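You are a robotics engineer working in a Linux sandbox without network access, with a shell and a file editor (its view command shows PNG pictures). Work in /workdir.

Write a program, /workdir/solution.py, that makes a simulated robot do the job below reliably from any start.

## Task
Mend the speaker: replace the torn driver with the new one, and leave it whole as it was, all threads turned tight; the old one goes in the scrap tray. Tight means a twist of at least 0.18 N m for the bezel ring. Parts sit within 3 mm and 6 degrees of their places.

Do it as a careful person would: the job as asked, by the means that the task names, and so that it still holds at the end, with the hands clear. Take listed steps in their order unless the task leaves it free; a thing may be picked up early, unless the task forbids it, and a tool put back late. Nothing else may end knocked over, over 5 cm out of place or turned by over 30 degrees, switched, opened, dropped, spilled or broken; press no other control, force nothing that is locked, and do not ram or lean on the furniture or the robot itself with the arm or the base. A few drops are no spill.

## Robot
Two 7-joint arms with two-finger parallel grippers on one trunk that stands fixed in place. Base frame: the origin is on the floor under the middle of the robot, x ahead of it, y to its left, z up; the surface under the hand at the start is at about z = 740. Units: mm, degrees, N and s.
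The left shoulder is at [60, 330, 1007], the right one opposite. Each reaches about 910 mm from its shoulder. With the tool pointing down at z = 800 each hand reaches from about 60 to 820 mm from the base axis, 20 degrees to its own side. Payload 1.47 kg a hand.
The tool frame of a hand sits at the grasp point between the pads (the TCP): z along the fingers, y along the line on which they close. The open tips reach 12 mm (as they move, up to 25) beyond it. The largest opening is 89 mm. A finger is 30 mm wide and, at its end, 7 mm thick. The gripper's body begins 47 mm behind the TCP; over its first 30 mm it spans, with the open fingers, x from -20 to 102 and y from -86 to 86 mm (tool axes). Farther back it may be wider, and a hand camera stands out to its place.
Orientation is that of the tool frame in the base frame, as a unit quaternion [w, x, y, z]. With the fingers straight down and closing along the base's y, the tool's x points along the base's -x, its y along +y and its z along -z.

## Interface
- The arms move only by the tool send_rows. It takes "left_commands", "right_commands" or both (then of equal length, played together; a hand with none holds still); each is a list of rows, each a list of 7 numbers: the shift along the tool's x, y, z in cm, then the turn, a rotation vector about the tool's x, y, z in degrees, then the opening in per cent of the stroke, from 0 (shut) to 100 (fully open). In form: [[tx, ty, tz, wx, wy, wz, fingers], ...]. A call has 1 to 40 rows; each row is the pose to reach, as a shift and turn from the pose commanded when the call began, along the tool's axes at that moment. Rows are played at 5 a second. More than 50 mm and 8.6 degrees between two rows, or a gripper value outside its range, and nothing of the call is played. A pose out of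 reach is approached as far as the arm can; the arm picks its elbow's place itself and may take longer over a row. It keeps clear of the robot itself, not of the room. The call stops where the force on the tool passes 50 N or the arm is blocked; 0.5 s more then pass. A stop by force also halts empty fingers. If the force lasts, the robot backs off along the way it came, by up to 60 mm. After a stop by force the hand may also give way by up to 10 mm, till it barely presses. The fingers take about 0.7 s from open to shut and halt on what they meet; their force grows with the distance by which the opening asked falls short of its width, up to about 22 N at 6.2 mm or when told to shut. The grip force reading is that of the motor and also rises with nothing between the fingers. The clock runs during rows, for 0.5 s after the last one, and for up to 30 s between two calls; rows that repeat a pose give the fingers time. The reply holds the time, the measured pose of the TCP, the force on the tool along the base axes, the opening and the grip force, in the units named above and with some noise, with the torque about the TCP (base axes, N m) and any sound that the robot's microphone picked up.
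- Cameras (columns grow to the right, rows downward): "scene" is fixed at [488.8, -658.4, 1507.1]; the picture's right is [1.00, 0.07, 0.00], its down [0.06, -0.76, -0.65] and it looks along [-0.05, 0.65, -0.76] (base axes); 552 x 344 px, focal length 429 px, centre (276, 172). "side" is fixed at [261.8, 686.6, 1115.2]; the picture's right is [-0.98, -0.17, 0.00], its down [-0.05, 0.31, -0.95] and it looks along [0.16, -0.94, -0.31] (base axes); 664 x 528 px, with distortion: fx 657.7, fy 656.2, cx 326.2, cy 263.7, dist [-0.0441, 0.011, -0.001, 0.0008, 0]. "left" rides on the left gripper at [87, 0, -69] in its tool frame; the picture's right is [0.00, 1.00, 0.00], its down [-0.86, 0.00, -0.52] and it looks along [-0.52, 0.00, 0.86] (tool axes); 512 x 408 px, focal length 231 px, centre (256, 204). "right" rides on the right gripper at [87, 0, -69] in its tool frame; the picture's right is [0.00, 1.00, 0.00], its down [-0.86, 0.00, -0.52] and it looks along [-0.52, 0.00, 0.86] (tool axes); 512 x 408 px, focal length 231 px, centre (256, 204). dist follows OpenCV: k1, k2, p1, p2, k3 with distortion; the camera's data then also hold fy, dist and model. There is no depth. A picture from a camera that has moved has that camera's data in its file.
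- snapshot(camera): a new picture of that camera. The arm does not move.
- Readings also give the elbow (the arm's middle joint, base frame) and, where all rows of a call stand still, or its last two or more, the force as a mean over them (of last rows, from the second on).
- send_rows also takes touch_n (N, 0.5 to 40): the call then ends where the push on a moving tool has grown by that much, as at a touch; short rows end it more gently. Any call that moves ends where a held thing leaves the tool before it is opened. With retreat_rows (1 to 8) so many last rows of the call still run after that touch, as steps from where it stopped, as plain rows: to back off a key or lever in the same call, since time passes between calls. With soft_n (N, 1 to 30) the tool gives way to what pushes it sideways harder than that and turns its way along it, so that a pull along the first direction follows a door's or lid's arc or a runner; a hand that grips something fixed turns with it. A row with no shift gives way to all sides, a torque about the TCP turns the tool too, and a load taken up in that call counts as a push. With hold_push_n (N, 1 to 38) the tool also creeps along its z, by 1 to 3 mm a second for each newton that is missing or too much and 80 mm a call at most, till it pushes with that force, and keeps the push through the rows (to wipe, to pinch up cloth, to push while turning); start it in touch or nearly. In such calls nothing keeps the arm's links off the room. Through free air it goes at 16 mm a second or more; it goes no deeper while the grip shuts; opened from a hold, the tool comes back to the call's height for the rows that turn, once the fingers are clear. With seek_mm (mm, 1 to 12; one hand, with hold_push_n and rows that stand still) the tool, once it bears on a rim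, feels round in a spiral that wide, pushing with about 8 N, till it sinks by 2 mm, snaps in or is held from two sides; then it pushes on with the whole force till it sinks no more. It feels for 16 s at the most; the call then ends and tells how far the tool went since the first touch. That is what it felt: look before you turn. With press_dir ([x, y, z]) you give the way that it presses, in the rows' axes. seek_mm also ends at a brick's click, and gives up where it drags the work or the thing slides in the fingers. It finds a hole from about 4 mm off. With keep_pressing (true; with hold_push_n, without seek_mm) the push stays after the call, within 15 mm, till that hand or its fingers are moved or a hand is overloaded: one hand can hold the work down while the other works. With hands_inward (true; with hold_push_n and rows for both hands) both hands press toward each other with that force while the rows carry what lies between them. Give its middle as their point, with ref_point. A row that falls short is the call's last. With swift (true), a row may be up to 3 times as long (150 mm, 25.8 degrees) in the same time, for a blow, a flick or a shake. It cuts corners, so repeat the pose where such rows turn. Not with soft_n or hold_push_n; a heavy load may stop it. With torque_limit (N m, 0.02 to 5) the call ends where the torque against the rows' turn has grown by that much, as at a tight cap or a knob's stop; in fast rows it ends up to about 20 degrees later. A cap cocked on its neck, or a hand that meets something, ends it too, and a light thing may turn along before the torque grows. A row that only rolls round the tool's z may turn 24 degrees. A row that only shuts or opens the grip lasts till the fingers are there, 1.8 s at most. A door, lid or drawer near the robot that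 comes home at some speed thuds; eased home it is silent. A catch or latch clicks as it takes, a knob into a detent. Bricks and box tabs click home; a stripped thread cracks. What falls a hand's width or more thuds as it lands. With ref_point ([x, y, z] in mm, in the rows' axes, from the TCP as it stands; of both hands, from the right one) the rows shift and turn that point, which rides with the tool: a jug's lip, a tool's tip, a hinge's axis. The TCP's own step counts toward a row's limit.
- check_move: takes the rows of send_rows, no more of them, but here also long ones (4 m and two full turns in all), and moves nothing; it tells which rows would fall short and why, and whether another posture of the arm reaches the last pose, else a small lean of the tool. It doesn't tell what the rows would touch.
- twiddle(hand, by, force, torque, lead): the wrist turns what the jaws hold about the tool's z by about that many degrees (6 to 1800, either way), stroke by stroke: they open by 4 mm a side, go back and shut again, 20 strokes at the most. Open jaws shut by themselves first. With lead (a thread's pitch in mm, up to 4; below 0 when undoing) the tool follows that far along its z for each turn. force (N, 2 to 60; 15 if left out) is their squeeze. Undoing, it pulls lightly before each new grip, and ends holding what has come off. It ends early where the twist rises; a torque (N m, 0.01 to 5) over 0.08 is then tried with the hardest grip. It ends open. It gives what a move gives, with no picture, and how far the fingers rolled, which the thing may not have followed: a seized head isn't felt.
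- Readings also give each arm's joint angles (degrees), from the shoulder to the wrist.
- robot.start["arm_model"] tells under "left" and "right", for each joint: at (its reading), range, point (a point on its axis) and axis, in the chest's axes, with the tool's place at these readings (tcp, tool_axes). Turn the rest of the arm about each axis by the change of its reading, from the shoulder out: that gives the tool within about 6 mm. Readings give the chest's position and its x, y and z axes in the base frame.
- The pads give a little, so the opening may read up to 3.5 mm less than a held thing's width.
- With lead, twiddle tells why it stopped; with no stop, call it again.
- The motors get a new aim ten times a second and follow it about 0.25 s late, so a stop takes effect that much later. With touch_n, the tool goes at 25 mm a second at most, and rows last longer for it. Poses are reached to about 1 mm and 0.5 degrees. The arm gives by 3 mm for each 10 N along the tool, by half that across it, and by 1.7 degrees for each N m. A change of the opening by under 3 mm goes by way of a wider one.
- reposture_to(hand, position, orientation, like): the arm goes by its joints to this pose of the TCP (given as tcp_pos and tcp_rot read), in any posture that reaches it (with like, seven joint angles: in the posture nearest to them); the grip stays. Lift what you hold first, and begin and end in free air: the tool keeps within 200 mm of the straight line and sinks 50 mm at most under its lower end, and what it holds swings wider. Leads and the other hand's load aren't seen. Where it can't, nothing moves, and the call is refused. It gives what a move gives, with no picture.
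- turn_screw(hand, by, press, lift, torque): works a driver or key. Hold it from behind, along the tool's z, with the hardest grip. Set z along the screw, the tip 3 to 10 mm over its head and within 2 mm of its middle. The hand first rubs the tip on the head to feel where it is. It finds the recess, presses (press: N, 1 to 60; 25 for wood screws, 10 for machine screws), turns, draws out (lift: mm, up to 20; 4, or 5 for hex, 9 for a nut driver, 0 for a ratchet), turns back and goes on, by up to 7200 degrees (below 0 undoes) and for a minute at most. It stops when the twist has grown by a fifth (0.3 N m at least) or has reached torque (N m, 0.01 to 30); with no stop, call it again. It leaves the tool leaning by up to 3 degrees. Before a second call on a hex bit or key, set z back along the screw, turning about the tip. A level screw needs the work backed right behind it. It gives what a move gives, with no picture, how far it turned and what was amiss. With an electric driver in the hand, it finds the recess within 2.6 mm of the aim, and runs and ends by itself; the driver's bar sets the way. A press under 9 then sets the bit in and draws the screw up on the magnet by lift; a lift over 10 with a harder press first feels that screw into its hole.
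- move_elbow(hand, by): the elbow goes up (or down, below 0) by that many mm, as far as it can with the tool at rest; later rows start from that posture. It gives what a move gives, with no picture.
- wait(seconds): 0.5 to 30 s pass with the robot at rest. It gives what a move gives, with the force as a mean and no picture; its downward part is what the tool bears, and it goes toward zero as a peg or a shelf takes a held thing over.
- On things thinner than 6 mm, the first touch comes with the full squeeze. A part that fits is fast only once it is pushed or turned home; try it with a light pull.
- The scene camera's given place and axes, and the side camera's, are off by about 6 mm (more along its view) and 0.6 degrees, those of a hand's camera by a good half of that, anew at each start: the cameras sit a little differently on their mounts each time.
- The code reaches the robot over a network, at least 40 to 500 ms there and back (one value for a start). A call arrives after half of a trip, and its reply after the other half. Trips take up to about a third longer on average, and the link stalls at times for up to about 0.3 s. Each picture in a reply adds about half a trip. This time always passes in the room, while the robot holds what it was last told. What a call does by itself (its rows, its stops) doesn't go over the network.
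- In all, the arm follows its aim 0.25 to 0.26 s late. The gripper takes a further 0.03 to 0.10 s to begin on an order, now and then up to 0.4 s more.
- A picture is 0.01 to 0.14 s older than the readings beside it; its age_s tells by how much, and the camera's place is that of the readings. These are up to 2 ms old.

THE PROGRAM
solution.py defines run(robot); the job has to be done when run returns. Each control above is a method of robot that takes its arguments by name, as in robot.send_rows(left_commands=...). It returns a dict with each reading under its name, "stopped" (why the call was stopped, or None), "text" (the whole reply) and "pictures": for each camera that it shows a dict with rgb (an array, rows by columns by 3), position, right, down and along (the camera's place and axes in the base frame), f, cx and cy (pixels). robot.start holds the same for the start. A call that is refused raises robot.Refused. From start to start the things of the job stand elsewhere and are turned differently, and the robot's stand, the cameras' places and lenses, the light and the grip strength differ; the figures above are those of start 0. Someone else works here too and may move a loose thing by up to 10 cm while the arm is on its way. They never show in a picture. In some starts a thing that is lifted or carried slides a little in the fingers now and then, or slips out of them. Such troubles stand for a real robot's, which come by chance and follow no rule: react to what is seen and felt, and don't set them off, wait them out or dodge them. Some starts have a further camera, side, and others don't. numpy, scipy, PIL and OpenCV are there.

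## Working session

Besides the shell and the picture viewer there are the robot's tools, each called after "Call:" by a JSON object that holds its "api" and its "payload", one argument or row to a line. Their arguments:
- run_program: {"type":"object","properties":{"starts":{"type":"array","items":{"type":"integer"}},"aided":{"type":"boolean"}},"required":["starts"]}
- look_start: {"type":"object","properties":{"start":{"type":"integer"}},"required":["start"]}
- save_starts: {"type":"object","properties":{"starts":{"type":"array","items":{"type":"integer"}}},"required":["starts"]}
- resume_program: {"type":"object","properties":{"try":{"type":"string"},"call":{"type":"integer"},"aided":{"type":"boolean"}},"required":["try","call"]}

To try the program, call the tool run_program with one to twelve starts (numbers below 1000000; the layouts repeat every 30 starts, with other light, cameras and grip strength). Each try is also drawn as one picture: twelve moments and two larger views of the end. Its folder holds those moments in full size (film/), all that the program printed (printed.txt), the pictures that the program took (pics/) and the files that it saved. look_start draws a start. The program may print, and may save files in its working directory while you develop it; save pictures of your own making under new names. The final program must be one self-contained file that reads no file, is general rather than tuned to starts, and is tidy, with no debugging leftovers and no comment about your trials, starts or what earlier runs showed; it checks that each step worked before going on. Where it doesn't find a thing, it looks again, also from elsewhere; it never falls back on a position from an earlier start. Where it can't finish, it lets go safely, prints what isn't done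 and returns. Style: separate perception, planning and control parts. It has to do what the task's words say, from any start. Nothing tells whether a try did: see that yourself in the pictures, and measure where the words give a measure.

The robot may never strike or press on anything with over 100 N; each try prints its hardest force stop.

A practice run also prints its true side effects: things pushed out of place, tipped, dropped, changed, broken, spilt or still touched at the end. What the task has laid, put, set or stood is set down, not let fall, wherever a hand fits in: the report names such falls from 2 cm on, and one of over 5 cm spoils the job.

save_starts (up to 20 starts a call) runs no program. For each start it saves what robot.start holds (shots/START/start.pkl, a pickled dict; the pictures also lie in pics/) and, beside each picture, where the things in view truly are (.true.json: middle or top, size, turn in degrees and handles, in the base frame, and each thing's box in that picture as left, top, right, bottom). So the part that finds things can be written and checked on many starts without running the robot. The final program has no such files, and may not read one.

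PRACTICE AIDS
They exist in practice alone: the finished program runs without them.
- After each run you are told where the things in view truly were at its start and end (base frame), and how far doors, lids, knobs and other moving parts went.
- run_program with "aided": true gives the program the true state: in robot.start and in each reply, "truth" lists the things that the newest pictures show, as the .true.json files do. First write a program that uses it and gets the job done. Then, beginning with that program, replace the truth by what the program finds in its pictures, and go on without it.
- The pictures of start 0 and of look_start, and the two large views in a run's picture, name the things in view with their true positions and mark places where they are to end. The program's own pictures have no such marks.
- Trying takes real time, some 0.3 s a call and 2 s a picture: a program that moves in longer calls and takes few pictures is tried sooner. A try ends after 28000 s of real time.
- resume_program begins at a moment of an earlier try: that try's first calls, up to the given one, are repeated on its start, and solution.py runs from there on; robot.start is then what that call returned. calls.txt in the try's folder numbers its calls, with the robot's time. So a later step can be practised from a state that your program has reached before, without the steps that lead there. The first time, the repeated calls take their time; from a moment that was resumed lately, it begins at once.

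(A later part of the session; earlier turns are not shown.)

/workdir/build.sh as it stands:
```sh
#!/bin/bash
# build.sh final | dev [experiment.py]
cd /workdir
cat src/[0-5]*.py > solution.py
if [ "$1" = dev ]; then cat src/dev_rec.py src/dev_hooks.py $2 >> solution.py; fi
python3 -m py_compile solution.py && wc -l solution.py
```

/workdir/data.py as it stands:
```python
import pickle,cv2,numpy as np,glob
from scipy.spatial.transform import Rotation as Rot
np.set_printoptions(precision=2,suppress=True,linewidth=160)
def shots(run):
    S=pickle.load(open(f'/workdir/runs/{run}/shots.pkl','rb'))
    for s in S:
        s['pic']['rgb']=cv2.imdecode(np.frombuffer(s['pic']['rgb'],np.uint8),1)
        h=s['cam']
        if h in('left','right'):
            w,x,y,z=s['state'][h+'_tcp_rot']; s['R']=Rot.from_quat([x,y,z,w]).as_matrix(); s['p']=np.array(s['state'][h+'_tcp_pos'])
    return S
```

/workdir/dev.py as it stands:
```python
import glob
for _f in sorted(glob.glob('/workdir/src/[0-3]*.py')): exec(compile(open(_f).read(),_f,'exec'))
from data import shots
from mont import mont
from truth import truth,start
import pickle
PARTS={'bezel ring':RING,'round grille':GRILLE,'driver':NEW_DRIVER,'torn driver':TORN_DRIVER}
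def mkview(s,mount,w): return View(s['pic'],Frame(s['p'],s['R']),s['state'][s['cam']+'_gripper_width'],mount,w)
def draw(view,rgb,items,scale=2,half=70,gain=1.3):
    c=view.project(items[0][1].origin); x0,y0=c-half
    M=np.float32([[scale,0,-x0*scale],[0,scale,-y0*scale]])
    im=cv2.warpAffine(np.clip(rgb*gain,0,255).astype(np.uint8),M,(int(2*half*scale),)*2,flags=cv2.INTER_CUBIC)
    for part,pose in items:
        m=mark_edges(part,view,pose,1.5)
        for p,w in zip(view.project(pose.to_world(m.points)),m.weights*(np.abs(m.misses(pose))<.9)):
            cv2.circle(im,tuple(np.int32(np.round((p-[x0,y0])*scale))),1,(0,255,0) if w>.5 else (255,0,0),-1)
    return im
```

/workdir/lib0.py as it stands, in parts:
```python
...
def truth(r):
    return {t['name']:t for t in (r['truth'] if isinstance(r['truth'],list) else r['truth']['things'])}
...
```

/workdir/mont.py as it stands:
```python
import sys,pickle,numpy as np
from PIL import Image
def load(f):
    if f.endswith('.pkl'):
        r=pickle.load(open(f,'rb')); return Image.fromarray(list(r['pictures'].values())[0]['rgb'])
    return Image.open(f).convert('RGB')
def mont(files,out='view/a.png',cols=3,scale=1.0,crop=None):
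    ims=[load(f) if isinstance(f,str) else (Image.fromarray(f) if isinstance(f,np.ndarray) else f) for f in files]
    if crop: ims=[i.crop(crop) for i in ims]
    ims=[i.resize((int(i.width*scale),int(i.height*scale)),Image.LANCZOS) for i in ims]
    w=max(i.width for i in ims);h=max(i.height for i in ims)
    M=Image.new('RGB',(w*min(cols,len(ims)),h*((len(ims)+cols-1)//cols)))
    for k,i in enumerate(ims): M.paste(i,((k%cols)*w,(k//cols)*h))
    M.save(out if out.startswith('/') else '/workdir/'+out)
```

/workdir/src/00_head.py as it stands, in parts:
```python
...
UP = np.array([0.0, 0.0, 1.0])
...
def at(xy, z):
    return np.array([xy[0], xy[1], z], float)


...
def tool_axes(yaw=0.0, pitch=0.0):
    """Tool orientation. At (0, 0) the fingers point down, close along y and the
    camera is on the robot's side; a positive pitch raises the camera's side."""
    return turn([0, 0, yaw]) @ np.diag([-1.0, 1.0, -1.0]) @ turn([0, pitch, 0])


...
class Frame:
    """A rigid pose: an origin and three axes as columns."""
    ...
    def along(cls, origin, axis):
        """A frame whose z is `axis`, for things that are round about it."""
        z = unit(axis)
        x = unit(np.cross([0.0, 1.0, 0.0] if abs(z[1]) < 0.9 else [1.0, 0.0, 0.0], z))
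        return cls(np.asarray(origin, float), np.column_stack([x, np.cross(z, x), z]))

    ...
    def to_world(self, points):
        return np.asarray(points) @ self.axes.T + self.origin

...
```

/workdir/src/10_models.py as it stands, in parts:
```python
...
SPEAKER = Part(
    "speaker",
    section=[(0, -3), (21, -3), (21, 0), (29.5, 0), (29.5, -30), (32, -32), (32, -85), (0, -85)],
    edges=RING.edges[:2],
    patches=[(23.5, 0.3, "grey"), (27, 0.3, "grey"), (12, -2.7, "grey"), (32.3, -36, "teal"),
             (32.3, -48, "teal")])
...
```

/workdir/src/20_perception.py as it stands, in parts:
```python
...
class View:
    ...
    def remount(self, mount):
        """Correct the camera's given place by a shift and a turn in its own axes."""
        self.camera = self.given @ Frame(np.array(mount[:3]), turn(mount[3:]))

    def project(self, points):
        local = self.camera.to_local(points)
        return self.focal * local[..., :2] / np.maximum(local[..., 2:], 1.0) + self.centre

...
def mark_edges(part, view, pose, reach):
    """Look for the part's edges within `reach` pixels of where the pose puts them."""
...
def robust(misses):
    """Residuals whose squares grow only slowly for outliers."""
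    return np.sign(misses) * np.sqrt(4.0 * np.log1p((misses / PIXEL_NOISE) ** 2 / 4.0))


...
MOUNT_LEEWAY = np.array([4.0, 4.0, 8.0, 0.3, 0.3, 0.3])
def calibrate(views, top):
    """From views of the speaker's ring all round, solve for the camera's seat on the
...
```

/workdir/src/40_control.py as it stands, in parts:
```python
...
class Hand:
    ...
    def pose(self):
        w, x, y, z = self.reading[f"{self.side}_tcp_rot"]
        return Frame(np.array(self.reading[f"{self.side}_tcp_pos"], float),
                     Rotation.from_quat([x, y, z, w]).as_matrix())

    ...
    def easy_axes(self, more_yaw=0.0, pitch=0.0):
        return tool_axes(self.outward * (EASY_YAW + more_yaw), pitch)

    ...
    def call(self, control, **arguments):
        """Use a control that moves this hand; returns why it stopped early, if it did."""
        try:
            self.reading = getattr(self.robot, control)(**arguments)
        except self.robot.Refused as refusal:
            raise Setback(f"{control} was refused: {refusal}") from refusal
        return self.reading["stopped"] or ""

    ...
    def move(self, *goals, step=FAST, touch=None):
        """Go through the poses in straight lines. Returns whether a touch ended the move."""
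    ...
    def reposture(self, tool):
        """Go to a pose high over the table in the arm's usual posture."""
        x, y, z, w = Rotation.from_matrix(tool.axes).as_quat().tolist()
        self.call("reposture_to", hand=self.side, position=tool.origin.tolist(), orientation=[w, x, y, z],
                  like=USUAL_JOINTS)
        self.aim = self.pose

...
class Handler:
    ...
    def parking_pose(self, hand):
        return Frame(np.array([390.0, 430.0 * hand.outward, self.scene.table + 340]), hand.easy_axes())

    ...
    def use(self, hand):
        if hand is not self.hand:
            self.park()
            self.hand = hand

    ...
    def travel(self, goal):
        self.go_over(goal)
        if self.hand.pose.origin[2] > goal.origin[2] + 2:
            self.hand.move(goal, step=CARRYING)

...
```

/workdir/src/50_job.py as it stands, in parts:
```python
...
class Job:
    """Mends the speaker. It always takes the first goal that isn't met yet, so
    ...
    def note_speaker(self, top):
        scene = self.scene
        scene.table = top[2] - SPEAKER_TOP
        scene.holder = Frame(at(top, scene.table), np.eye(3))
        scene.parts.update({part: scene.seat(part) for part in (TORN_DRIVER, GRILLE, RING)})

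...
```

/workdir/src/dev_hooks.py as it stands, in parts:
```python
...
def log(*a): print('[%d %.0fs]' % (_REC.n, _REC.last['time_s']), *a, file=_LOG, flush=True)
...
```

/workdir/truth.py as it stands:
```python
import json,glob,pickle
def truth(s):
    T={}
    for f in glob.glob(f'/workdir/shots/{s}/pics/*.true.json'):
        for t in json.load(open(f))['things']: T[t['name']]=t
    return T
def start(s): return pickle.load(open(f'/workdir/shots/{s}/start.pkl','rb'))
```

View /workdir/view/a.png

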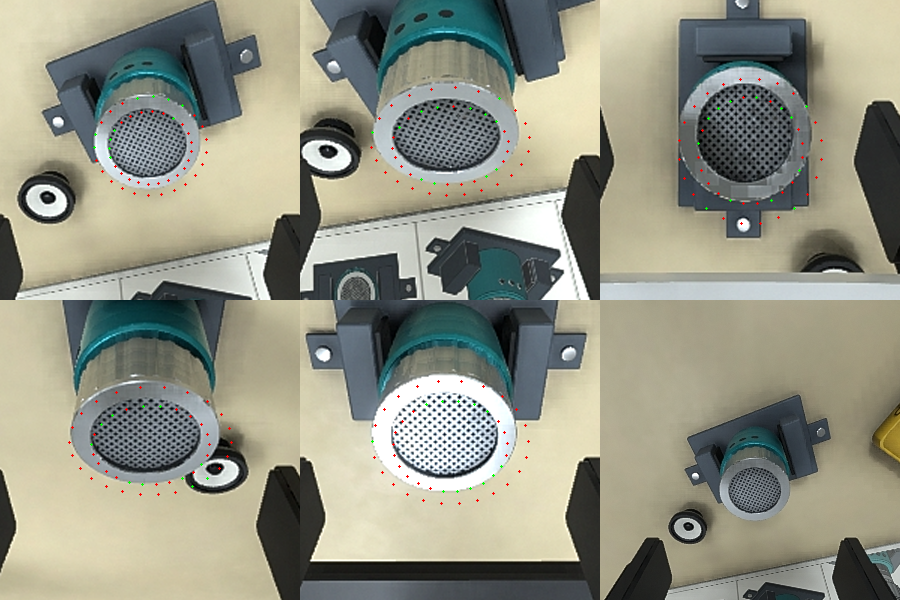

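```bash
cd /workdir && cat > t6.py <<'E'
import pickle,glob,numpy as np,sys
np.set_printoptions(precision=0,suppress=True,linewidth=200)
S=pickle.load(open('runs/012_start13/shots.pkl','rb'))
for s in S: print(s['n'],s['state']['left_tcp_pos'],s['state']['left_joint angles'],s['state']['left_elbow'])
for f in sorted(glob.glob('runs/012_*/shots.pkl')):
    S=pickle.load(open(f,'rb'))
    for h in ('left','right'):
        J=np.array([s['state'][h+'_joint angles'] for s in S]); print(f[5:16],h,J.min(0),J.max(0))
st=pickle.load(open('shots/13/start.pkl','rb')); print([ (j['range']) for j in st['arm_model']['left']['joints']] if 'joints' in st['arm_model']['left'] else st['arm_model']['left'])
E
python3 t6.py
```

```text
6 [457.9, 94.4, 924.5] [93.0, 2.9, -63.1, 122.6, 3.5, 56.1, -132.1] [103.8, 289.8, 1298.4]
9 [453.9, 88.4, 871.1] [93.4, 5.0, -59.4, 133.0, -6.2, 38.7, -120.9] [103.3, 277.5, 1295.7]
11 [455.8, 92.4, 876.2] [75.4, 2.8, -55.6, 136.5, 55.5, 43.6, -112.4] [113.0, 295.8, 1298.9]
14 [456.8, 90.2, 869.9] [90.2, 19.3, -58.3, 119.9, 7.5, 56.5, -62.2] [102.4, 202.5, 1273.3]
16 [456.0, 90.4, 870.4] [104.3, 23.9, -77.3, 125.5, 30.1, 52.9, 9.0] [80.1, 190.2, 1271.2]
20 [428.8, 109.2, 985.1] [153.2, 13.9, -126.6, 122.3, 12.4, 66.9, -154.4] [46.8, 273.8, 1296.3]
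22 [430.5, 280.1, 985.2] [160.3, 21.4, -155.6, 133.2, 9.5, 66.5, -175.4] [10.2, 287.3, 1294.7]
012_start0/ left [  52.  -45.  -71.   83.  -30.   51. -148.] [ 91.  53. -46. 121.  71.  93.  11.]
012_start0/ right [ -11.  -47.  -79.   91.  -32.   25. -158.] [108.  48.  33. 146.  66.  95.  -2.]
012_start10 left [  56.  -48.  -73.  102.  -34.   38. -143.] [101.  43. -47. 150.  66.  96.  10.]
012_start10 right [ -10.  -47.  -75.  105.  -32.   24. -174.] [102.  41.  24. 150.  65.  95.   8.]
012_start11 left [  56.  -51.  -75.  101.  -36.   34. -151.] [107.  36. -40. 141.  67.  98.  22.]
012_start11 right [  56.  -64. -115.  119.  -68.   28. -160.] [146.  10. -39. 159.  52. 103.  36.]
012_start12 left [  60.  -53. -127.  111.  -43.   41. -140.] [158.  35. -48. 151.  62. 100.   7.]
012_start12 right [ -12.  -47.  -72.   96.  -32.   25. -175.] [100.  45.  58. 153.  68.  95.  13.]
012_start13 left [  75.    3. -156.  120.   -6.   39. -175.] [160.  24. -56. 136.  56.  67.   9.]
012_start13 right [  56.  -47.  -47.  121.  -32.   95. -144.] [  56.  -47.  -47.  121.  -32.   95. -143.]
012_start2/ left [  53.  -49.  -74.  103.  -34.   43. -159.] [102.  41. -46. 129.  66.  96.  10.]
012_start2/ right [  -9.  -47.  -74.  106.  -32.   24. -174.] [103.  39.  28. 152.  64.  95.  10.]
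012_start4/ left [   9.  -53. -114.   78.  -38.   38. -138.] [155.  50.  23. 138.  62.  99.   7.]
012_start4/ right [ -13.  -47.  -72.   96.  -32.   33. -175.] [100.  45.  36. 143.  68.  95.  12.]
012_start5/ left [  66.  -60. -105.  119.  -51.   32. -137.] [147.  13. -43. 159.  56. 105.  35.]
012_start5/ right [  -9.  -47.  -67.  106.  -32.   24. -174.] [107.  29.  27. 153.  64.  95.  24.]
012_start6/ left [  61.  -50.  -68.  101.  -35.   34. -140.] [107.  35. -40. 132.  67.  98.  23.]
012_start6/ right [  56.  -47.  -54.  121.  -32.   32. -143.] [ 89.   9. -21. 145.  52.  95.  37.]
012_start7/ left [  66.  -58. -121.  116.  -61.   31. -150.] [172.  30. -34. 162.  42. 101. 150.]
012_start7/ right [  56.  -49.  -66.   95.  -34.   34. -143.] [105.  39. -37. 129.  68.  97.  24.]
012_start8/ left [   1.  -46.  -71.   82.  -31.   36. -170.] [ 91.  53.  32. 147.  71.  94. 165.]
012_start8/ right [  54.  -52. -126.   90.  -48.   43. -150.] [164.  49. -46. 138.  66.  99.  -2.]
012_start9/ left [  50.  -47.  -70.   91.  -32.   37. -147.] [ 99.  47. -39. 147.  68.  95.  15.]
012_start9/ right [  56.  -61. -144.  115.  -66.   33. -175.] [157.  32. -47. 148.  60. 105.   7.]
{'at': [59.91, -32.21, -31.94, 115.72, -16.39, 92.31, -148.58], 'range': [[-175.0, 175.0], [-116.0, 118.0], [-175.0, 175.0], [-3.0, 181.0], [-175.0, 175.0], [-95.0, 178.0], [-175.0, 175.0]], 'point': [[60.0, 330.0, 0.0], [60.0, 330.0, 0.0], [-18.3, 465.1, 247.9], [24.6, 446.4, 271.7], [325.5, 288.2, 359.7], [325.5, 288.2, 359.7], [390.4, 248.6, 262.7]], 'axis': [[0.0, 0.0, -1.0], [0.8653, 0.5013, 0.0], [0.2672, -0.4612, -0.8461], [0.5098, 0.8128, -0.282], [-0.8527, 0.5209, -0.0402], [0.5213, 0.8534, -0.0001], [0.0001, 0.0, 1.0]], 'slides': [False, False, False, False, False, False, False], 'tcp': [390.4, 248.6,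 112.9], 'tool_axes': [[-1.0, 0.0, 0.0001], [0.0, 1.0, 0.0], [-0.0001, 0.0, -1.0]]}
```

```bash
cd /workdir && grep -n -B6 -A14 "missed" runs/012_start7/log.txt | cut -c1-190; echo ----; grep -n -B6 -A22 "slipped" runs/012_start11/log.txt | cut -c1-190
```

```text
51-[98 262s]     lower F([347.8 297.8 791.1] t179.8 h20) -> 1.49 tcp [348.5 297.9 792.6] F [-0.2, -0.4, -0.5]
52-[98 262s] let_go F([348.7 298.  773.3] t0.0 h0)
53-[101 265s]     confirm S(F([348.7 298.  773. ] t0.2 h47) e0.95 s0.59) torn driver mid [348.6 297.9 759. ] TRUE [349.0, 298.0, 758.0] t0 0.1s
54-[101 265s] reach_for new driver [409.8  90.1 741.3]
55-[106 271s]     confirm S(F([492.5 123.  769.2] t0.3 h100) e0.98 s0.94) new driver mid [492.5 122.9 755.2] TRUE [492.0, 123.0, 754.0] t0 0.1s
56-[108 275s] take new driver
57:[109 276s]   !! take Setback('the fingers missed the new driver')
58-[109 276s] recover
59-[112 283s] search new driver [492.5 123.  769.2]
60-[116 287s]     spot_part [S(F([479.7 207.1 769.6] t0.3 h-161) e0.98 s0.95) S(F([365.5 349.8 770.2] t67.1 h57) e0.37 s0.62)] new driver mid [479.8 207.1 755.6] TRUE [481.0, 208.0, 754.0] t
61-[116 287s] inspect new driver [479.8 207.1 755.6]
62-[130 306s]     make_out S(F([480.4 207.9 769.2] t0.2 h160) e0.95 s0.92) new driver mid [480.5 207.9 755.2] TRUE [481.0, 208.0, 754.0] t0 3.1s
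63-[130 306s] reach_for new driver [409.8  90.1 741.3]
64-[135 316s]     confirm S(F([480.1 207.8 769.1] t0.2 h62) e0.98 s0.94) new driver mid [480.  207.8 755.1] TRUE [481.0, 208.0, 754.0] t0 0.1s
65-[137 320s] take new driver
66-[139 322s]     find_in_hand S(F([481.  207.6 768.3] t0.5 h83) e0.93 s0.94) new driver mid [481.  207.5 754.3] TRUE [481.0, 207.0, 754.0] t0 0.0s
67-[139 322s]     check_grasp -> True grasp [-1.2  0.1 17.6] sw -0.1 w 47.6
68-[139 322s] fit new driver
69-[142 327s]     find_in_hand S(F([409.   90.3 857.3] t0.5 h47) e0.92 s0.94) new driver mid [408.9  90.2 843.3] TRUE [409.0, 90.0, 843.0] t0 0.1s
70-[142 327s]     check_grasp -> True grasp [-1.2  0.1 20.1] sw -0.3 w 47.6
71-[145 332s]     lower F([408.8  89.6 845.4] t180.0 h0) -> -0.88 tcp [408.4  89.9 844.5] F [-0.8, -0.7, -0.8]
----
55-[107 280s]     confirm S(F([ 489.1 -260.5  770.7] t0.7 h171) e0.94 s0.95) new driver mid [ 489.3 -260.6  756.7] TRUE [489.0, -261.0, 754.0] t0 0.1s
56-[109 284s] take new driver
57-[111 286s]     find_in_hand S(F([ 489.4 -259.3  770.5] t0.1 h101) e0.83 s0.95) new driver mid [ 489.4 -259.4  756.5] TRUE [489.0, -260.0, 754.0] t0 0.0s
58-[111 286s]     check_grasp -> True grasp [ 0.8  0.3 17.2] sw -0.4 w 47.5
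59-[111 286s] fit new driver
60-[113 291s]    STOP send_rows stopped in row 13 (right hand): the held thing left the tool; the commanded pose is now the measured one [435.8, -119.8, 878.7]
61:[113 291s]   !! fit Setback('the new driver slipped out of the fingers')
62-[113 291s] recover
63-[116 298s] search new driver [ 436.4 -120.9  878.4]
64-[120 300s]     spot_part [S(F([ 457.7 -139.5  770.1] t0.3 h-130) e0.74 s0.92) S(F([475.4 -24.  766.9] t67.1 h28) e0.30 s0.73) S(F([447.8  -2.1 776.9] t67.1 h59) e0.27 s0.72)] new driver m
65-[120 300s] inspect new driver [ 457.8 -139.4  756.1]
66-[134 321s]     make_out S(F([ 456.8 -141.6  774.3] t19.6 h-86) e0.86 s0.92) new driver mid [ 456.5 -137.   761.1] TRUE [456.0, -137.0, 758.0] t20 2.8s
67-[134 321s] reach_for new driver [410.1 -59.7 742.1]
68-[139 331s]     confirm S(F([ 456.5 -142.   774.5] t19.6 h-86) e0.88 s0.93) new driver mid [ 456.1 -137.3  761.4] TRUE [456.0, -137.0, 758.0] t20 0.1s
69-[141 335s] take new driver
70-[143 337s]     find_in_hand S(F([ 456.6 -141.7  774.2] t19.8 h-85) e0.84 s0.93) new driver mid [ 456.2 -137.   761. ] TRUE [456.0, -137.0, 759.0] t20 0.0s
71-[143 337s]     check_grasp -> True grasp [-0.3  0.6 16.2] sw -0.2 w 47.2
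72-[143 337s] fit new driver
73-[146 343s]     find_in_hand S(F([410.3 -60.  860.6] t0.2 h-5) e0.82 s0.87) new driver mid [410.2 -60.  846.6] TRUE [410.0, -60.0, 844.0] t0 0.0s
74-[146 343s]     check_grasp -> True grasp [-0.9  0.1 16.2] sw -0.2 w 47.2
75-[149 348s]     lower F([409.3 -59.5 842.3] t180.0 h0) -> 0.14 tcp [410.3 -59.2 842.4] F [0.2, 0.6, -0.4]
76-[150 348s]     find_in_hand S(F([412.  -59.5 825.7] t1.2 h159) e0.70 s0.87) new driver mid [412.3 -59.6 811.7] TRUE [411.0, -59.0, 810.0] t0 0.1s
77-[150 348s]     confirm S(F([411.9 -59.4 825.8] t1.1 h160) e0.70 s0.87) new driver mid [412.1 -59.5 811.8] TRUE [411.0, -59.0, 810.0] t0 0.1s
78-[154 354s]     lower F([408.6 -59.4 842.7] t180.0 h0) -> 0.13 tcp [408.1 -59.6 842.8] F [0.7, -0.1, 1.1]
79-[155 354s]     find_in_hand S(F([409.5 -60.  825.6] t0.8 h136) e0.74 s0.87) new driver mid [409.6 -60.1 811.6] TRUE [409.0, -60.0, 810.0] t0 0.0s
80-[155 354s]     confirm S(F([409.4 -59.9 825.8] t0.6 h134) e0.72 s0.87) new driver mid [409.5 -60.1 811.8] TRUE [409.0, -60.0, 810.0] t0 0.1s
81-[159 359s]     lower F([408.8 -59.4 843.1] t180.0 h0) -> -0.60 tcp [408.7 -59.  842.5] F [0.6, -0.7, -0.7]
82-[160 359s]     find_in_hand S(F([410.6 -59.4 825.5] t1.1 h163) e0.73 s0.86) new driver mid [410.8 -59.5 811.5] TRUE [410.0, -59.0, 810.0] t0 0.0s
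83-[160 359s]     confirm S(F([410.4 -59.4 825.7] t1.0 h164) e0.72 s0.87) new driver mid [410.7 -59.4 811.7] TRUE [410.0, -59.0, 810.0] t0 0.1s
```

```bash
cd /workdir && awk '/fit new driver/{f=1} f' runs/012_start12/log.txt | grep -v "check_grasp" | cut -c1-170 | head -75
```

```text
[109 266s] fit new driver
[112 272s]     find_in_hand S(F([457.6  39.5 860. ] t1.0 h12) e0.85 s0.96) new driver mid [457.4  39.4 846. ] TRUE [458.0, 40.0, 845.0] t1 0.0s
[115 277s]     lower F([460.2  40.6 841.9] t180.0 h0) -> -0.76 tcp [460.3  40.3 841.1] F [0.0, 0.9, -0.2]
[116 277s]     find_in_hand S(F([460.2  40.2 823.9] t0.3 h-168) e0.80 s0.98) new driver mid [460.3  40.2 809.9] TRUE [460.0, 40.0, 810.0] t0 0.0s
[116 277s]     confirm S(F([459.3  39.9 824.8] t0.2 h-163) e0.77 s0.98) new driver mid [459.4  39.9 810.8] TRUE [460.0, 40.0, 810.0] t0 0.1s
[121 283s]     lower F([460.9  40.5 841.4] t180.0 h0) -> -0.29 tcp [461.1  40.2 841.1] F [0.6, 0.6, 0.6]
[122 283s]     find_in_hand S(F([461.3  40.1 823.6] t0.4 h-153) e0.80 s0.98) new driver mid [461.3  40.1 809.6] TRUE [461.0, 40.0, 810.0] t0 0.0s
[122 283s]     confirm S(F([460.3  39.7 824.8] t0.3 h-161) e0.76 s0.98) new driver mid [460.3  39.7 810.8] TRUE [461.0, 40.0, 810.0] t0 0.1s
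[122 283s] let_go F([460.3  39.7 825.1] t0.0 h0)
[125 286s]     confirm S(F([460.7  40.1 824.7] t0.1 h60) e0.90 s0.97) new driver mid [460.7  40.1 810.7] TRUE [461.0, 40.0, 810.0] t0 0.1s
[125 286s] reach_for grille [459.9  40.1 741.1]
[126 286s]    CHECK left hand would fall short: row 7, 8, 9 (row 7: joint 1 at its end (1 is at the shoulder); short by 29.0 mm and 0.0 degrees; another posture of the ar
[127 286s]    CHECK left hand would fall short: row 7, 8, 9 (row 7: joint 1 at its end (1 is at the shoulder); short by 29.0 mm and 2.0 degrees; another posture of the ar
[128 286s]    CHECK left hand would fall short: row 7, 8, 9 (row 7: joint 1 at its end (1 is at the shoulder); short by 28.0 mm and 2.0 degrees; another posture of the ar
[129 286s]    CHECK left hand would fall short: row 7, 8, 9 (row 7: joint 1 at its end (1 is at the shoulder); short by 29.0 mm and 5.0 degrees; another posture of the ar
[130 286s]    CHECK left hand would fall short: row 7, 8, 9 (row 7: joint 1 at its end (1 is at the shoulder); short by 28.0 mm and 4.0 degrees; another posture of the ar
[131 286s]    CHECK left hand would fall short: row 7, 8, 9 (row 7: joint 1 at its end (1 is at the shoulder); short by 28.0 mm and 6.0 degrees; another posture of the ar
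[132 286s]    CHECK left hand would fall short: row 7, 8, 9 (row 7: joint 1 at its end (1 is at the shoulder); short by 28.0 mm and 9.0 degrees; another posture of the ar
[133 286s]    CHECK left hand would fall short: row 7, 8, 9 (row 7: joint 1 at its end (1 is at the shoulder); short by 27.0 mm and 10.0 degrees; another posture of the a
[138 299s]     confirm S(F([ 480.4 -160.2  749.4] t0.4 h175) e1.00 s0.91) grille mid [ 480.5 -160.2  745.4] TRUE [480.0, -160.0, 744.0] t0 0.1s
[140 303s] take grille
[142 304s]     find_in_hand S(F([ 480.7 -159.8  749. ] t0.7 h-169) e0.93 s0.73) grille mid [ 480.7 -159.8  745. ] TRUE [480.0, -160.0, 744.0] t0 0.0s
[142 304s] fit grille
[145 310s]     find_in_hand S(F([460.1  41.5 847.7] t0.3 h-57) e0.91 s0.73) grille mid [460.   41.5 843.7] TRUE [460.0, 41.0, 843.0] t0 0.0s
[148 315s]     lower F([460.3  39.8 850. ] t180.0 h0) -> -0.20 tcp [460.7  39.5 849.8] F [-0.1, -0.1, 0.3]
[149 315s]     find_in_hand S(F([460.4  39.7 833.3] t0.2 h-145) e0.90 s0.76) grille mid [460.4  39.7 829.3] TRUE [460.0, 40.0, 828.0] t0 0.0s
[149 315s]     confirm S(F([460.4  39.7 833.3] t0.2 h-154) e0.90 s0.76) grille mid [460.4  39.7 829.3] TRUE [460.0, 40.0, 828.0] t0 0.1s
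[152 318s]     lower F([460.2  39.9 849.7] t180.0 h0) -> -0.09 tcp [460.   39.7 849.6] F [0.3, -0.1, 0.6]
[153 318s]     find_in_hand S(F([459.8  40.1 833.3] t0.2 h74) e0.91 s0.76) grille mid [459.8  40.1 829.3] TRUE [459.0, 40.0, 828.0] t0 0.0s
[153 318s]     confirm S(F([459.8  40.1 833.2] t0.2 h81) e0.91 s0.76) grille mid [459.8  40.  829.2] TRUE [459.0, 40.0, 828.0] t0 0.1s
[153 318s] let_go F([459.8  40.1 833.1] t0.0 h0)
[156 321s]     confirm S(F([459.6  39.9 833.6] t0.2 h-178) e0.82 s0.82) grille mid [459.7  39.9 829.6] TRUE [459.0, 40.0, 828.0] t0 0.1s
[156 321s] reach_for bezel ring [459.9  40.1 741.1]
[160 326s]     confirm S(F([379.3 -99.1 770.9] t0.5 h128) e0.88 s1.00) bezel ring mid [379.3 -99.2 755.9] TRUE [379.0, -99.0, 755.0] t0 0.1s
[162 329s] take bezel ring
[164 331s]     find_in_hand S(F([380.6 -98.2 770.3] t0.6 h138) e0.79 s0.81) bezel ring mid [380.7 -98.3 755.3] TRUE [379.0, -98.0, 755.0] t0 0.0s
[164 331s] screw_on
[167 336s]     find_in_hand S(F([459.7  40.3 877.7] t0.5 h128) e0.96 s0.83) bezel ring mid [459.8  40.2 862.7] TRUE [459.0, 40.0, 862.0] t0 0.0s
[172 344s]     find_in_hand S(F([460.   39.3 854.5] t0.3 h83) e0.88 s0.83) bezel ring mid [460.   39.2 839.5] TRUE [459.0, 39.0, 839.0] t1 0.0s
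[176 348s]     find_in_hand S(F([460.3  39.9 854.4] t0.7 h109) e0.85 s0.83) bezel ring mid [460.3  39.7 839.4] TRUE [459.0, 40.0, 839.0] t1 0.0s
[180 352s]     find_in_hand S(F([460.7  40.2 854.5] t0.2 h84) e0.83 s0.83) bezel ring mid [460.7  40.1 839.5] TRUE [459.0, 40.0, 839.0] t1 0.0s
[184 356s]     find_in_hand S(F([460.3  41.4 854.3] t0.8 h147) e0.89 s0.83) bezel ring mid [460.5  41.3 839.3] TRUE [459.0, 41.0, 839.0] t0 0.0s
[190 362s]     find_in_hand S(F([459.4  41.1 854.3] t0.7 h118) e0.90 s0.83) bezel ring mid [459.5  40.9 839.3] TRUE [458.0, 41.0, 839.0] t0 0.0s
[194 366s]     find_in_hand S(F([458.8  39.3 854.6] t0.2 h77) e0.88 s0.83) bezel ring mid [458.8  39.2 839.6] TRUE [457.0, 39.0, 839.0] t1 0.0s
[198 370s]     find_in_hand S(F([460.1  39.1 854.6] t0.7 h113) e0.86 s0.83) bezel ring mid [460.2  39.  839.6] TRUE [459.0, 39.0, 839.0] t0 0.0s
[199 371s]   !! screw_on Setback('the bezel ring would not pass over the grille')
[199 371s] recover
[201 374s]     find_in_hand S(F([459.8  39.3 857.9] t0.7 h107) e0.90 s0.83) bezel ring mid [459.9  39.1 842.9] TRUE [459.0, 39.0, 842.0] t0 0.0s
[201 374s] set_down [379.9 -99.9 741.1]
[205 379s]     find_in_hand S(F([ 381.2 -100.9  806. ] t0.2 h54) e0.93 s0.82) bezel ring mid [ 381.2 -100.9  791. ] TRUE [380.0, -101.0, 791.0] t1 0.0s
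[207 383s]     lower F([ 379.2 -100.2  769.7] t179.7 h160) -> -0.56 tcp [380.3 -99.7 769.1] F [-0.5, 1.0, 0.9]
[207 383s] let_go F([379.9 -99.9 771.1] t0.0 h0)
[210 386s]     confirm S(F([380.3 -99.4 771. ] t0.3 h125) e0.89 s1.00) bezel ring mid [380.3 -99.5 756. ] TRUE [380.0, -99.0, 755.0] t0 0.1s
[210 386s] search grille [459.9  40.1 842.1]
[210 386s] inspect grille [459.9  40.1 833.1]
[220 396s]     make_out S(F([458.2  38.9 833.7] t0.6 h-137) e0.91 s0.92) grille mid [458.3  39.  829.7] TRUE [458.0, 39.0, 828.0] t0 2.1s
[220 396s] reach_for grille [459.9  40.1 741.1]
[224 403s]     confirm S(F([458.3  39.2 833.6] t0.2 h165) e0.88 s0.81) grille mid [458.3  39.2 829.6] TRUE [458.0, 39.0, 828.0] t0 0.1s
[226 407s] take grille
[228 409s]     find_in_hand S(F([458.7  39.4 833.5] t0.5 h-93) e0.86 s0.75) grille mid [458.7  39.5 829.5] TRUE [458.0, 40.0, 828.0] t0 0.0s
[228 409s] fit grille
[231 411s]     find_in_hand S(F([460.   40.7 848.2] t0.3 h-98) e0.87 s0.72) grille mid [460.   40.7 844.2] TRUE [460.0, 40.0, 843.0] t0 0.0s
[234 416s]     lower F([459.8  39.8 850.4] t180.0 h0) -> 0.13 tcp [459.8  40.1 850.5] F [0.6, -0.7, -0.1]
[235 416s]     find_in_hand S(F([459.7  40.3 833.5] t0.2 h-21) e0.91 s0.76) grille mid [459.7  40.3 829.5] TRUE [459.0, 40.0, 828.0] t0 0.0s
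[235 416s]     confirm S(F([459.8  40.2 833.4] t0.2 h-23) e0.91 s0.75) grille mid [459.7  40.2 829.4] TRUE [459.0, 40.0, 828.0] t0 0.1s
[235 416s] let_go F([459.8  40.2 833.1] t0.0 h0)
[238 419s]     confirm S(F([459.6  40.1 833.4] t0.1 h-147) e0.82 s0.80) grille mid [459.7  40.1 829.4] TRUE [459.0, 40.0, 828.0] t0 0.1s
[238 419s] reach_for bezel ring [459.9  40.1 741.1]
[242 423s]     confirm S(F([380.5 -99.5 770.8] t0.4 h129) e0.92 s1.00) bezel ring mid [380.6 -99.6 755.8] TRUE [380.0, -99.0, 755.0] t0 0.1s
[244 427s] take bezel ring
[246 428s]     find_in_hand S(F([381.2 -98.9 770.2] t0.6 h152) e0.76 s0.80) bezel ring mid [381.4 -99.  755.2] TRUE [380.0, -99.0, 755.0] t0 0.0s
[246 428s] screw_on
[249 434s]     find_in_hand S(F([459.7  39.8 878.1] t0.4 h-138) e0.98 s0.83) bezel ring mid [459.8  39.9 863.1] TRUE [458.0, 40.0, 863.0] t1 0.0s
[254 441s]     find_in_hand S(F([459.8  40.8 854.1] t0.5 h-162) e0.89 s0.83) bezel ring mid [460.   40.9 839.1] TRUE [458.0, 41.0, 839.0] t1 0.0s
[260 447s]     find_in_hand S(F([460.   40.1 854.5] t0.4 h-154) e0.86 s0.83) bezel ring mid [460.1  40.1 839.5] TRUE [459.0, 40.0, 839.0] t1 0.0s
```

```bash
cd /workdir && cat > e2.py <<'E'
def dev_run(robot):
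    job=Job(robot); H=job.handler; sc=job.scene
    np.set_printoptions(precision=0)
    for hand in sorted(H.hands, key=lambda hand: -abs(hand.pose.origin[1])):
        hand.move(Frame(at(hand.pose.origin, sc.table + 360), hand.pose.axes)); hand.reposture(H.parking_pose(hand))
    top=np.array(robot.truth['bezel ring']['centre'],float)+15*UP
    job.note_speaker(top); h=H.hands[0]; H.use(h)
    def show(t): log(t,np.array(h.reading['left_joint angles']),np.array(h.reading['left_elbow']))
    for down in (0,-80,-160):
        log('== down',down); show('park')
        if down: h.call('move_elbow',hand='left',by=down); h.aim=h.pose; show('low')
        try:
            for height, more_yaw, pitch in ((90, 0, 0), (35, 0, -10), (40, 70, 35), (35, 70, -12), (35, 160, 0)):
                H.travel(Frame(top + height * UP, h.easy_axes(more_yaw, pitch))); show('cal')
            for side_step in (20, 190):
                H.travel(Frame(top + [-30.0, side_step, 150.0], tool_axes(5))); show('survey')
            for d in ([0,0,20],[-60,140,-20],[0,0,20],[-50,-200,-20],[0,0,20],[-100,240,-20],[0,0,20]):
                H.travel(Frame(top + d, h.easy_axes())); show(str(d))
            H.travel(H.parking_pose(h)); show('park')
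        except Setback as e: log(e)
        h.move(Frame(at(h.pose.origin, sc.table + 360), h.pose.axes)); h.reposture(H.parking_pose(h))
E
./build.sh dev e2.py
```

```text
1684 solution.py
```

Call:
{"api": "run_program", "payload": {
  "starts": [13],
  "aided": true
}}

```text
start 13: the program ran to its end; ended at 215 s after 114 calls; force stops 0; side effects: none; picture: runs/013_start13/film.png
truly, at the start (base frame, mm): driver middle [468.0, -70.0, 754.0], turned 149.0 degrees; round grille middle [460.0, 90.0, 828.0], turned -90.0 degrees; bezel ring middle [460.0, 90.0, 820.0], turned -90.0 degrees; torn driver middle [460.0, 90.0, 810.0], turned -90.0 degrees; can scrap top [357.0, 336.0, 744.0], turned -86.0 degrees; scrap tray middle [357.0, 336.0, 752.0], turned -86.0 degrees
truly, at the end (base frame, mm): driver middle [468.0, -70.0, 754.0], turned 149.0 degrees; round grille middle [460.0, 90.0, 828.0], turned -90.0 degrees; bezel ring middle [460.0, 90.0, 820.0], turned -90.0 degrees; torn driver middle [460.0, 90.0, 810.0], turned -90.0 degrees; can scrap top [357.0, 336.0, 744.0], turned -86.0 degrees; spider ring middle [370.0, -450.0, 746.0], turned -90.0 degrees; voice coil middle [360.0, -570.0, 769.0], turned -90.0 degrees; scrap tray middle [357.0, 336.0, 752.0], turned -86.0 degrees; woofer cone middle [530.0, -500.0, 755.0], turned -90.0 degrees; woofer frame middle [466.0, -740.0, 782.0], turned -90.0 degrees
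```

```bash
cd /workdir && cut -c1-150 runs/013_start13/log.txt
```

```text
[4 6s] == down 0
[4 6s] park [  56.  -47.  -47.  121.  -32.   95. -143.] [ -15.  508. 1233.]
[5 11s] cal [  93.    5.  -64.  122.    5.   56. -134.] [ 105.  283. 1296.]
[7 14s] cal [  94.    7.  -61.  132.   -4.   39. -123.] [ 101.  268. 1294.]
[9 19s] cal [  77.    4.  -58.  136.   57.   45. -114.] [ 116.  289. 1298.]
[11 22s] cal [ 92.  22. -61. 119.  10.  57. -64.] [ 102.  196. 1271.]
[12 26s] cal [104.  28. -78. 124.  34.  55.   6.] [  75.  179. 1260.]
[15 33s] survey [ 155.   13. -128.  122.   11.   66. -153.] [  47.  275. 1300.]
[16 35s] survey [ 160.   22. -154.  133.   10.   67. -176.] [   9.  286. 1298.]
[18 39s] [0, 0, 20] [ 156.  -14. -124.  126.  -17.   47. -117.] [ 169.  334. 1283.]
[21 43s] [-60, 140, -20] [ 140.    9. -122.  151.   13.   35. -153.] [  73.  285. 1301.]
[24 47s] [0, 0, 20] [ 151.  -16. -119.  126.  -19.   47. -115.] [ 174.  340. 1282.]
[27 52s] [-50, -200, -20] [ 175.  -63. -104.  101.  -65.   73.  -71.] [ 328.  299. 1130.]
[30 56s] [0, 0, 20] [135. -59. -90. 122. -63.  74. -87.] [ 274.  468. 1159.]
[33 62s] [-100, 240, -20] [  76.  -73.  -79.  155.  -72.   79. -108.] [  45.  612. 1105.]
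[36 67s] [0, 0, 20] [135. -58. -90. 122. -62.  74. -87.] [ 272.  465. 1161.]
[38 73s] park [  78.  -67.  -48.  118.  -47.  111. -127.] [  42.  588. 1154.]
[40 75s] == down -80
[40 75s] park [  56.  -47.  -47.  121.  -32.   95. -143.] [ -13.  508. 1233.]
[41 76s] low [  78.  -66.  -48.  118.  -47.  111. -127.] [  42.  585. 1156.]
[42 82s] cal [132. -51. -83. 118. -52.  78. -91.] [ 248.  463. 1197.]
[44 84s] cal [134. -48. -89. 127. -64.  68. -83.] [ 246.  451. 1205.]
[46 90s] cal [113. -60. -92. 137. -46.  37. -40.] [ 208.  544. 1153.]
[48 93s] cal [ 149.  -35. -104.  116.  -45.   72.  -24.] [ 237.  379. 1239.]
[49 97s] cal [ 143.  -19. -109.  125.  -24.   51.   48.] [ 179.  357. 1276.]
[52 104s] survey [ 125.  -53.  -70.  119.  -48.   87. -105.] [ 227.  485. 1202.]
[53 106s] survey [  98.  -66.  -60.  128.  -53.   96. -120.] [ 140.  579. 1149.]
[55 110s] [0, 0, 20] [136. -59. -90. 122. -62.  75. -87.] [ 278.  467. 1158.]
[58 114s] [-60, 140, -20] [102. -64. -84. 146. -70.  73. -94.] [ 163.  574. 1137.]
[61 119s] [0, 0, 20] [136. -58. -90. 121. -62.  74. -87.] [ 274.  469. 1160.]
[64 123s] [-50, -200, -20] [ 175.  -62. -104.  100.  -64.   73.  -72.] [ 328.  302. 1132.]
[67 128s] [0, 0, 20] [135. -58. -90. 122. -62.  74. -87.] [ 271.  467. 1162.]
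[70 133s] [-100, 240, -20] [  76.  -72.  -78.  156.  -72.   79. -108.] [  44.  612. 1106.]
[73 138s] [0, 0, 20] [135. -58. -90. 122. -62.  73. -87.] [ 271.  466. 1165.]
[75 144s] park [  78.  -67.  -48.  118.  -47.  112. -126.] [  48.  587. 1156.]
[77 146s] == down -160
[77 146s] park [  56.  -47.  -47.  121.  -32.   95. -143.] [ -16.  507. 1236.]
[78 147s] low [  96.  -84.  -41.  115.  -58.  129. -114.] [ 125.  614. 1075.]
[79 152s] cal [141. -80. -71. 115. -72. 103. -81.] [ 312.  470. 1074.]
[81 154s] cal [138. -80. -77. 125. -84.  97. -76.] [ 308.  485. 1065.]
[83 159s] cal [115. -97. -83. 133. -76.  68. -24.] [231. 572. 979.]
[85 163s] cal [146. -67. -85. 113. -69.  97. -11.] [ 310.  437. 1127.]
[86 166s] cal [135. -60. -87. 121. -63.  77.  74.] [ 277.  468. 1155.]
[89 174s] survey [139. -80. -61. 116. -67. 111. -93.] [ 303.  482. 1080.]
[90 176s] survey [ 115.  -91.  -53.  126.  -67.  120. -108.] [ 224.  578. 1036.]
[92 179s] [0, 0, 20] [140. -91. -75. 120. -84. 104. -79.] [ 317.  482. 1013.]
[95 184s] [-60, 140, -20] [107. -95. -79. 144. -84. 101. -89.] [196. 597. 986.]
[98 188s] [0, 0, 20] [139. -86. -78. 120. -80.  99. -80.] [ 313.  486. 1039.]
[101 192s] [-50, -200, -20] [174. -85. -86.  99. -84.  93. -67.] [ 357.  311. 1035.]
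[104 197s] [0, 0, 20] [139. -86. -78. 120. -80.  99. -80.] [ 312.  487. 1039.]
[107 202s] [-100, 240, -20] [  81.  -94.  -78.  154.  -81.   99. -105.] [ 65. 629. 996.]
[110 207s] [0, 0, 20] [137. -79. -81. 120. -76.  92. -81.] [ 306.  486. 1071.]
[112 213s] park [  90.  -80.  -44.  117.  -54.  123. -118.] [  95.  612. 1097.]
```

```bash
cd /workdir && cat > tune3.py <<'E'
from dev import *
import re,sys
runs=sorted(glob.glob('runs/%s_start*'%sys.argv[1]))
G=[]
for r in runs:
    S=shots(r[5:]); 
    for h in ('left','right'):
        A=[s for s in S if s['cam']==h]
        if len(A)<7 or np.allclose(A[5]['mount'],0): continue
        V=[mkview(s,A[5]['mount'],s['w']) for s in A[:5]]
        c=np.array(A[0]['truth']['bezel ring']['centre'],float)+15*UP
        m,top,sup=calibrate(V,c)
        if sup<.6: continue
        pose=Frame.along(top,UP)
        G.append((r[5:],h,V,m,c,top,[mark_edges(SPEAKER,v,pose,1.5) for v in V]))
# per group: solve mount, top, and radii of both edges + the inner edge's height
for r,h,V,m,c,top,M in G:
    def res(x):
        out=[x[:6]/MOUNT_LEEWAY]
        for v,k in zip(V,M):
            v.remount(x[:6]); rad=np.hypot(*k.points[:,:2].T); outer=rad>25
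            p=k.points.copy(); p[:,:2]*=(np.where(outer,x[9],x[10])/rad)[:,None]; p[:,2]=np.where(outer,0,x[11])
            out.append(k.weights*robust(((v.project(Frame.along(x[6:9],UP).to_world(p))-k.pixels)*k.normals).sum(1)))
        return np.concatenate(out)
    x=least_squares(res,np.r_[m,top,28.9,21.25,0],method='lm').x
    print(r,h,top-c,'free: outer edge at',x[6:9]-c,x[9:],x[:3]-m[:3])
E
python3 tune3.py 012
```

```text
012_start0 left [0.26 0.04 0.81] free: outer edge at [0.31 0.01 0.16] [29.06 21.52 -0.09] [-0.1  -0.8  -0.76]
012_start0 right [-0.37  0.47  1.56] free: outer edge at [-0.28  0.36  0.47] [29.29 21.86 -0.14] [-0.13 -1.81 -1.44]
012_start10 left [-0.2   0.37  1.04] free: outer edge at [-0.25  0.38  0.29] [29.2  21.37 -0.1 ] [ 0.   -0.83 -0.74]
012_start10 right [0.51 0.27 1.59] free: outer edge at [0.44 0.29 0.77] [29.25 21.43 -0.14] [ 0.09 -0.94 -0.96]
012_start11 left [ 0.19 -0.1   1.56] free: outer edge at [ 0.21 -0.11  0.77] [29.1  21.49 -0.08] [-0.1  -0.93 -0.65]
012_start11 right [0.09 0.67 2.61] free: outer edge at [0.11 0.67 1.65] [29.3  21.63 -0.13] [-0.05 -1.46 -1.29]
012_start12 left [-0.43  0.02  0.59] free: outer edge at [-0.43  0.02 -0.37] [29.26 21.6  -0.08] [ 0.05 -1.16 -1.16]
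012_start12 right [0.16 0.16 1.7 ] free: outer edge at [0.19 0.15 0.83] [29.19 21.59 -0.1 ] [ 0.05 -1.15 -0.92]
012_start13 left [-0.07 -0.1   0.5 ] free: outer edge at [-0.   -0.1  -0.26] [29.15 21.55 -0.1 ] [-0.25 -1.15 -0.85]
012_start2 left [ 0.13 -0.05  0.9 ] free: outer edge at [ 0.13 -0.03  0.53] [28.8  21.37 -0.02] [-0.04 -0.07 -0.01]
012_start2 right [-0.28  0.47  1.54] free: outer edge at [-0.26  0.45  0.4 ] [29.45 21.62 -0.12] [ 0.03 -1.67 -1.39]
012_start4 left [-0.36  0.28  1.  ] free: outer edge at [-0.37  0.26  0.22] [29.08 21.5  -0.14] [-0.09 -0.87 -0.6 ]
012_start4 right [0.22 0.29 1.57] free: outer edge at [0.2  0.3  0.78] [29.17 21.43 -0.06] [-0.01 -0.79 -0.75]
012_start5 left [ 0.27 -0.38  0.86] free: outer edge at [ 0.3  -0.36  0.38] [28.97 21.31 -0.11] [ 0.01 -0.36 -0.23]
012_start5 right [-0.08  0.19  1.51] free: outer edge at [-0.03  0.26  0.61] [29.27 21.58 -0.24] [ 0.05 -1.35 -1.19]
012_start6 left [-0.43 -0.    0.93] free: outer edge at [-0.4   0.02  0.19] [29.13 21.52 -0.19] [-0.04 -0.98 -0.76]
012_start7 left [-0.18 -0.15  0.77] free: outer edge at [-0.12 -0.11  0.04] [29.16 21.56 -0.21] [-0.17 -1.05 -1.01]
012_start7 right [-0.17  0.4   1.85] free: outer edge at [-0.14  0.43  0.76] [29.35 21.61 -0.09] [ 0.04 -1.41 -1.23]
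012_start8 left [-0.09 -0.01  0.7 ] free: outer edge at [ 0.03 -0.07 -0.38] [29.38 21.64 -0.12] [ 0.01 -1.65 -1.39]
012_start8 right [0.31 0.43 1.7 ] free: outer edge at [0.4  0.4  1.06] [29.04 21.5  -0.09] [ 0.04 -0.86 -0.61]
012_start9 left [-0.06  0.4   1.05] free: outer edge at [-0.07  0.44  0.34] [29.09 21.46 -0.08] [-0.11 -0.76 -0.61]
012_start9 right [-0.5   0.03  1.62] free: outer edge at [-0.51  0.07  0.99] [29.09 21.38 -0.19] [-0.07 -0.6  -0.53]
```

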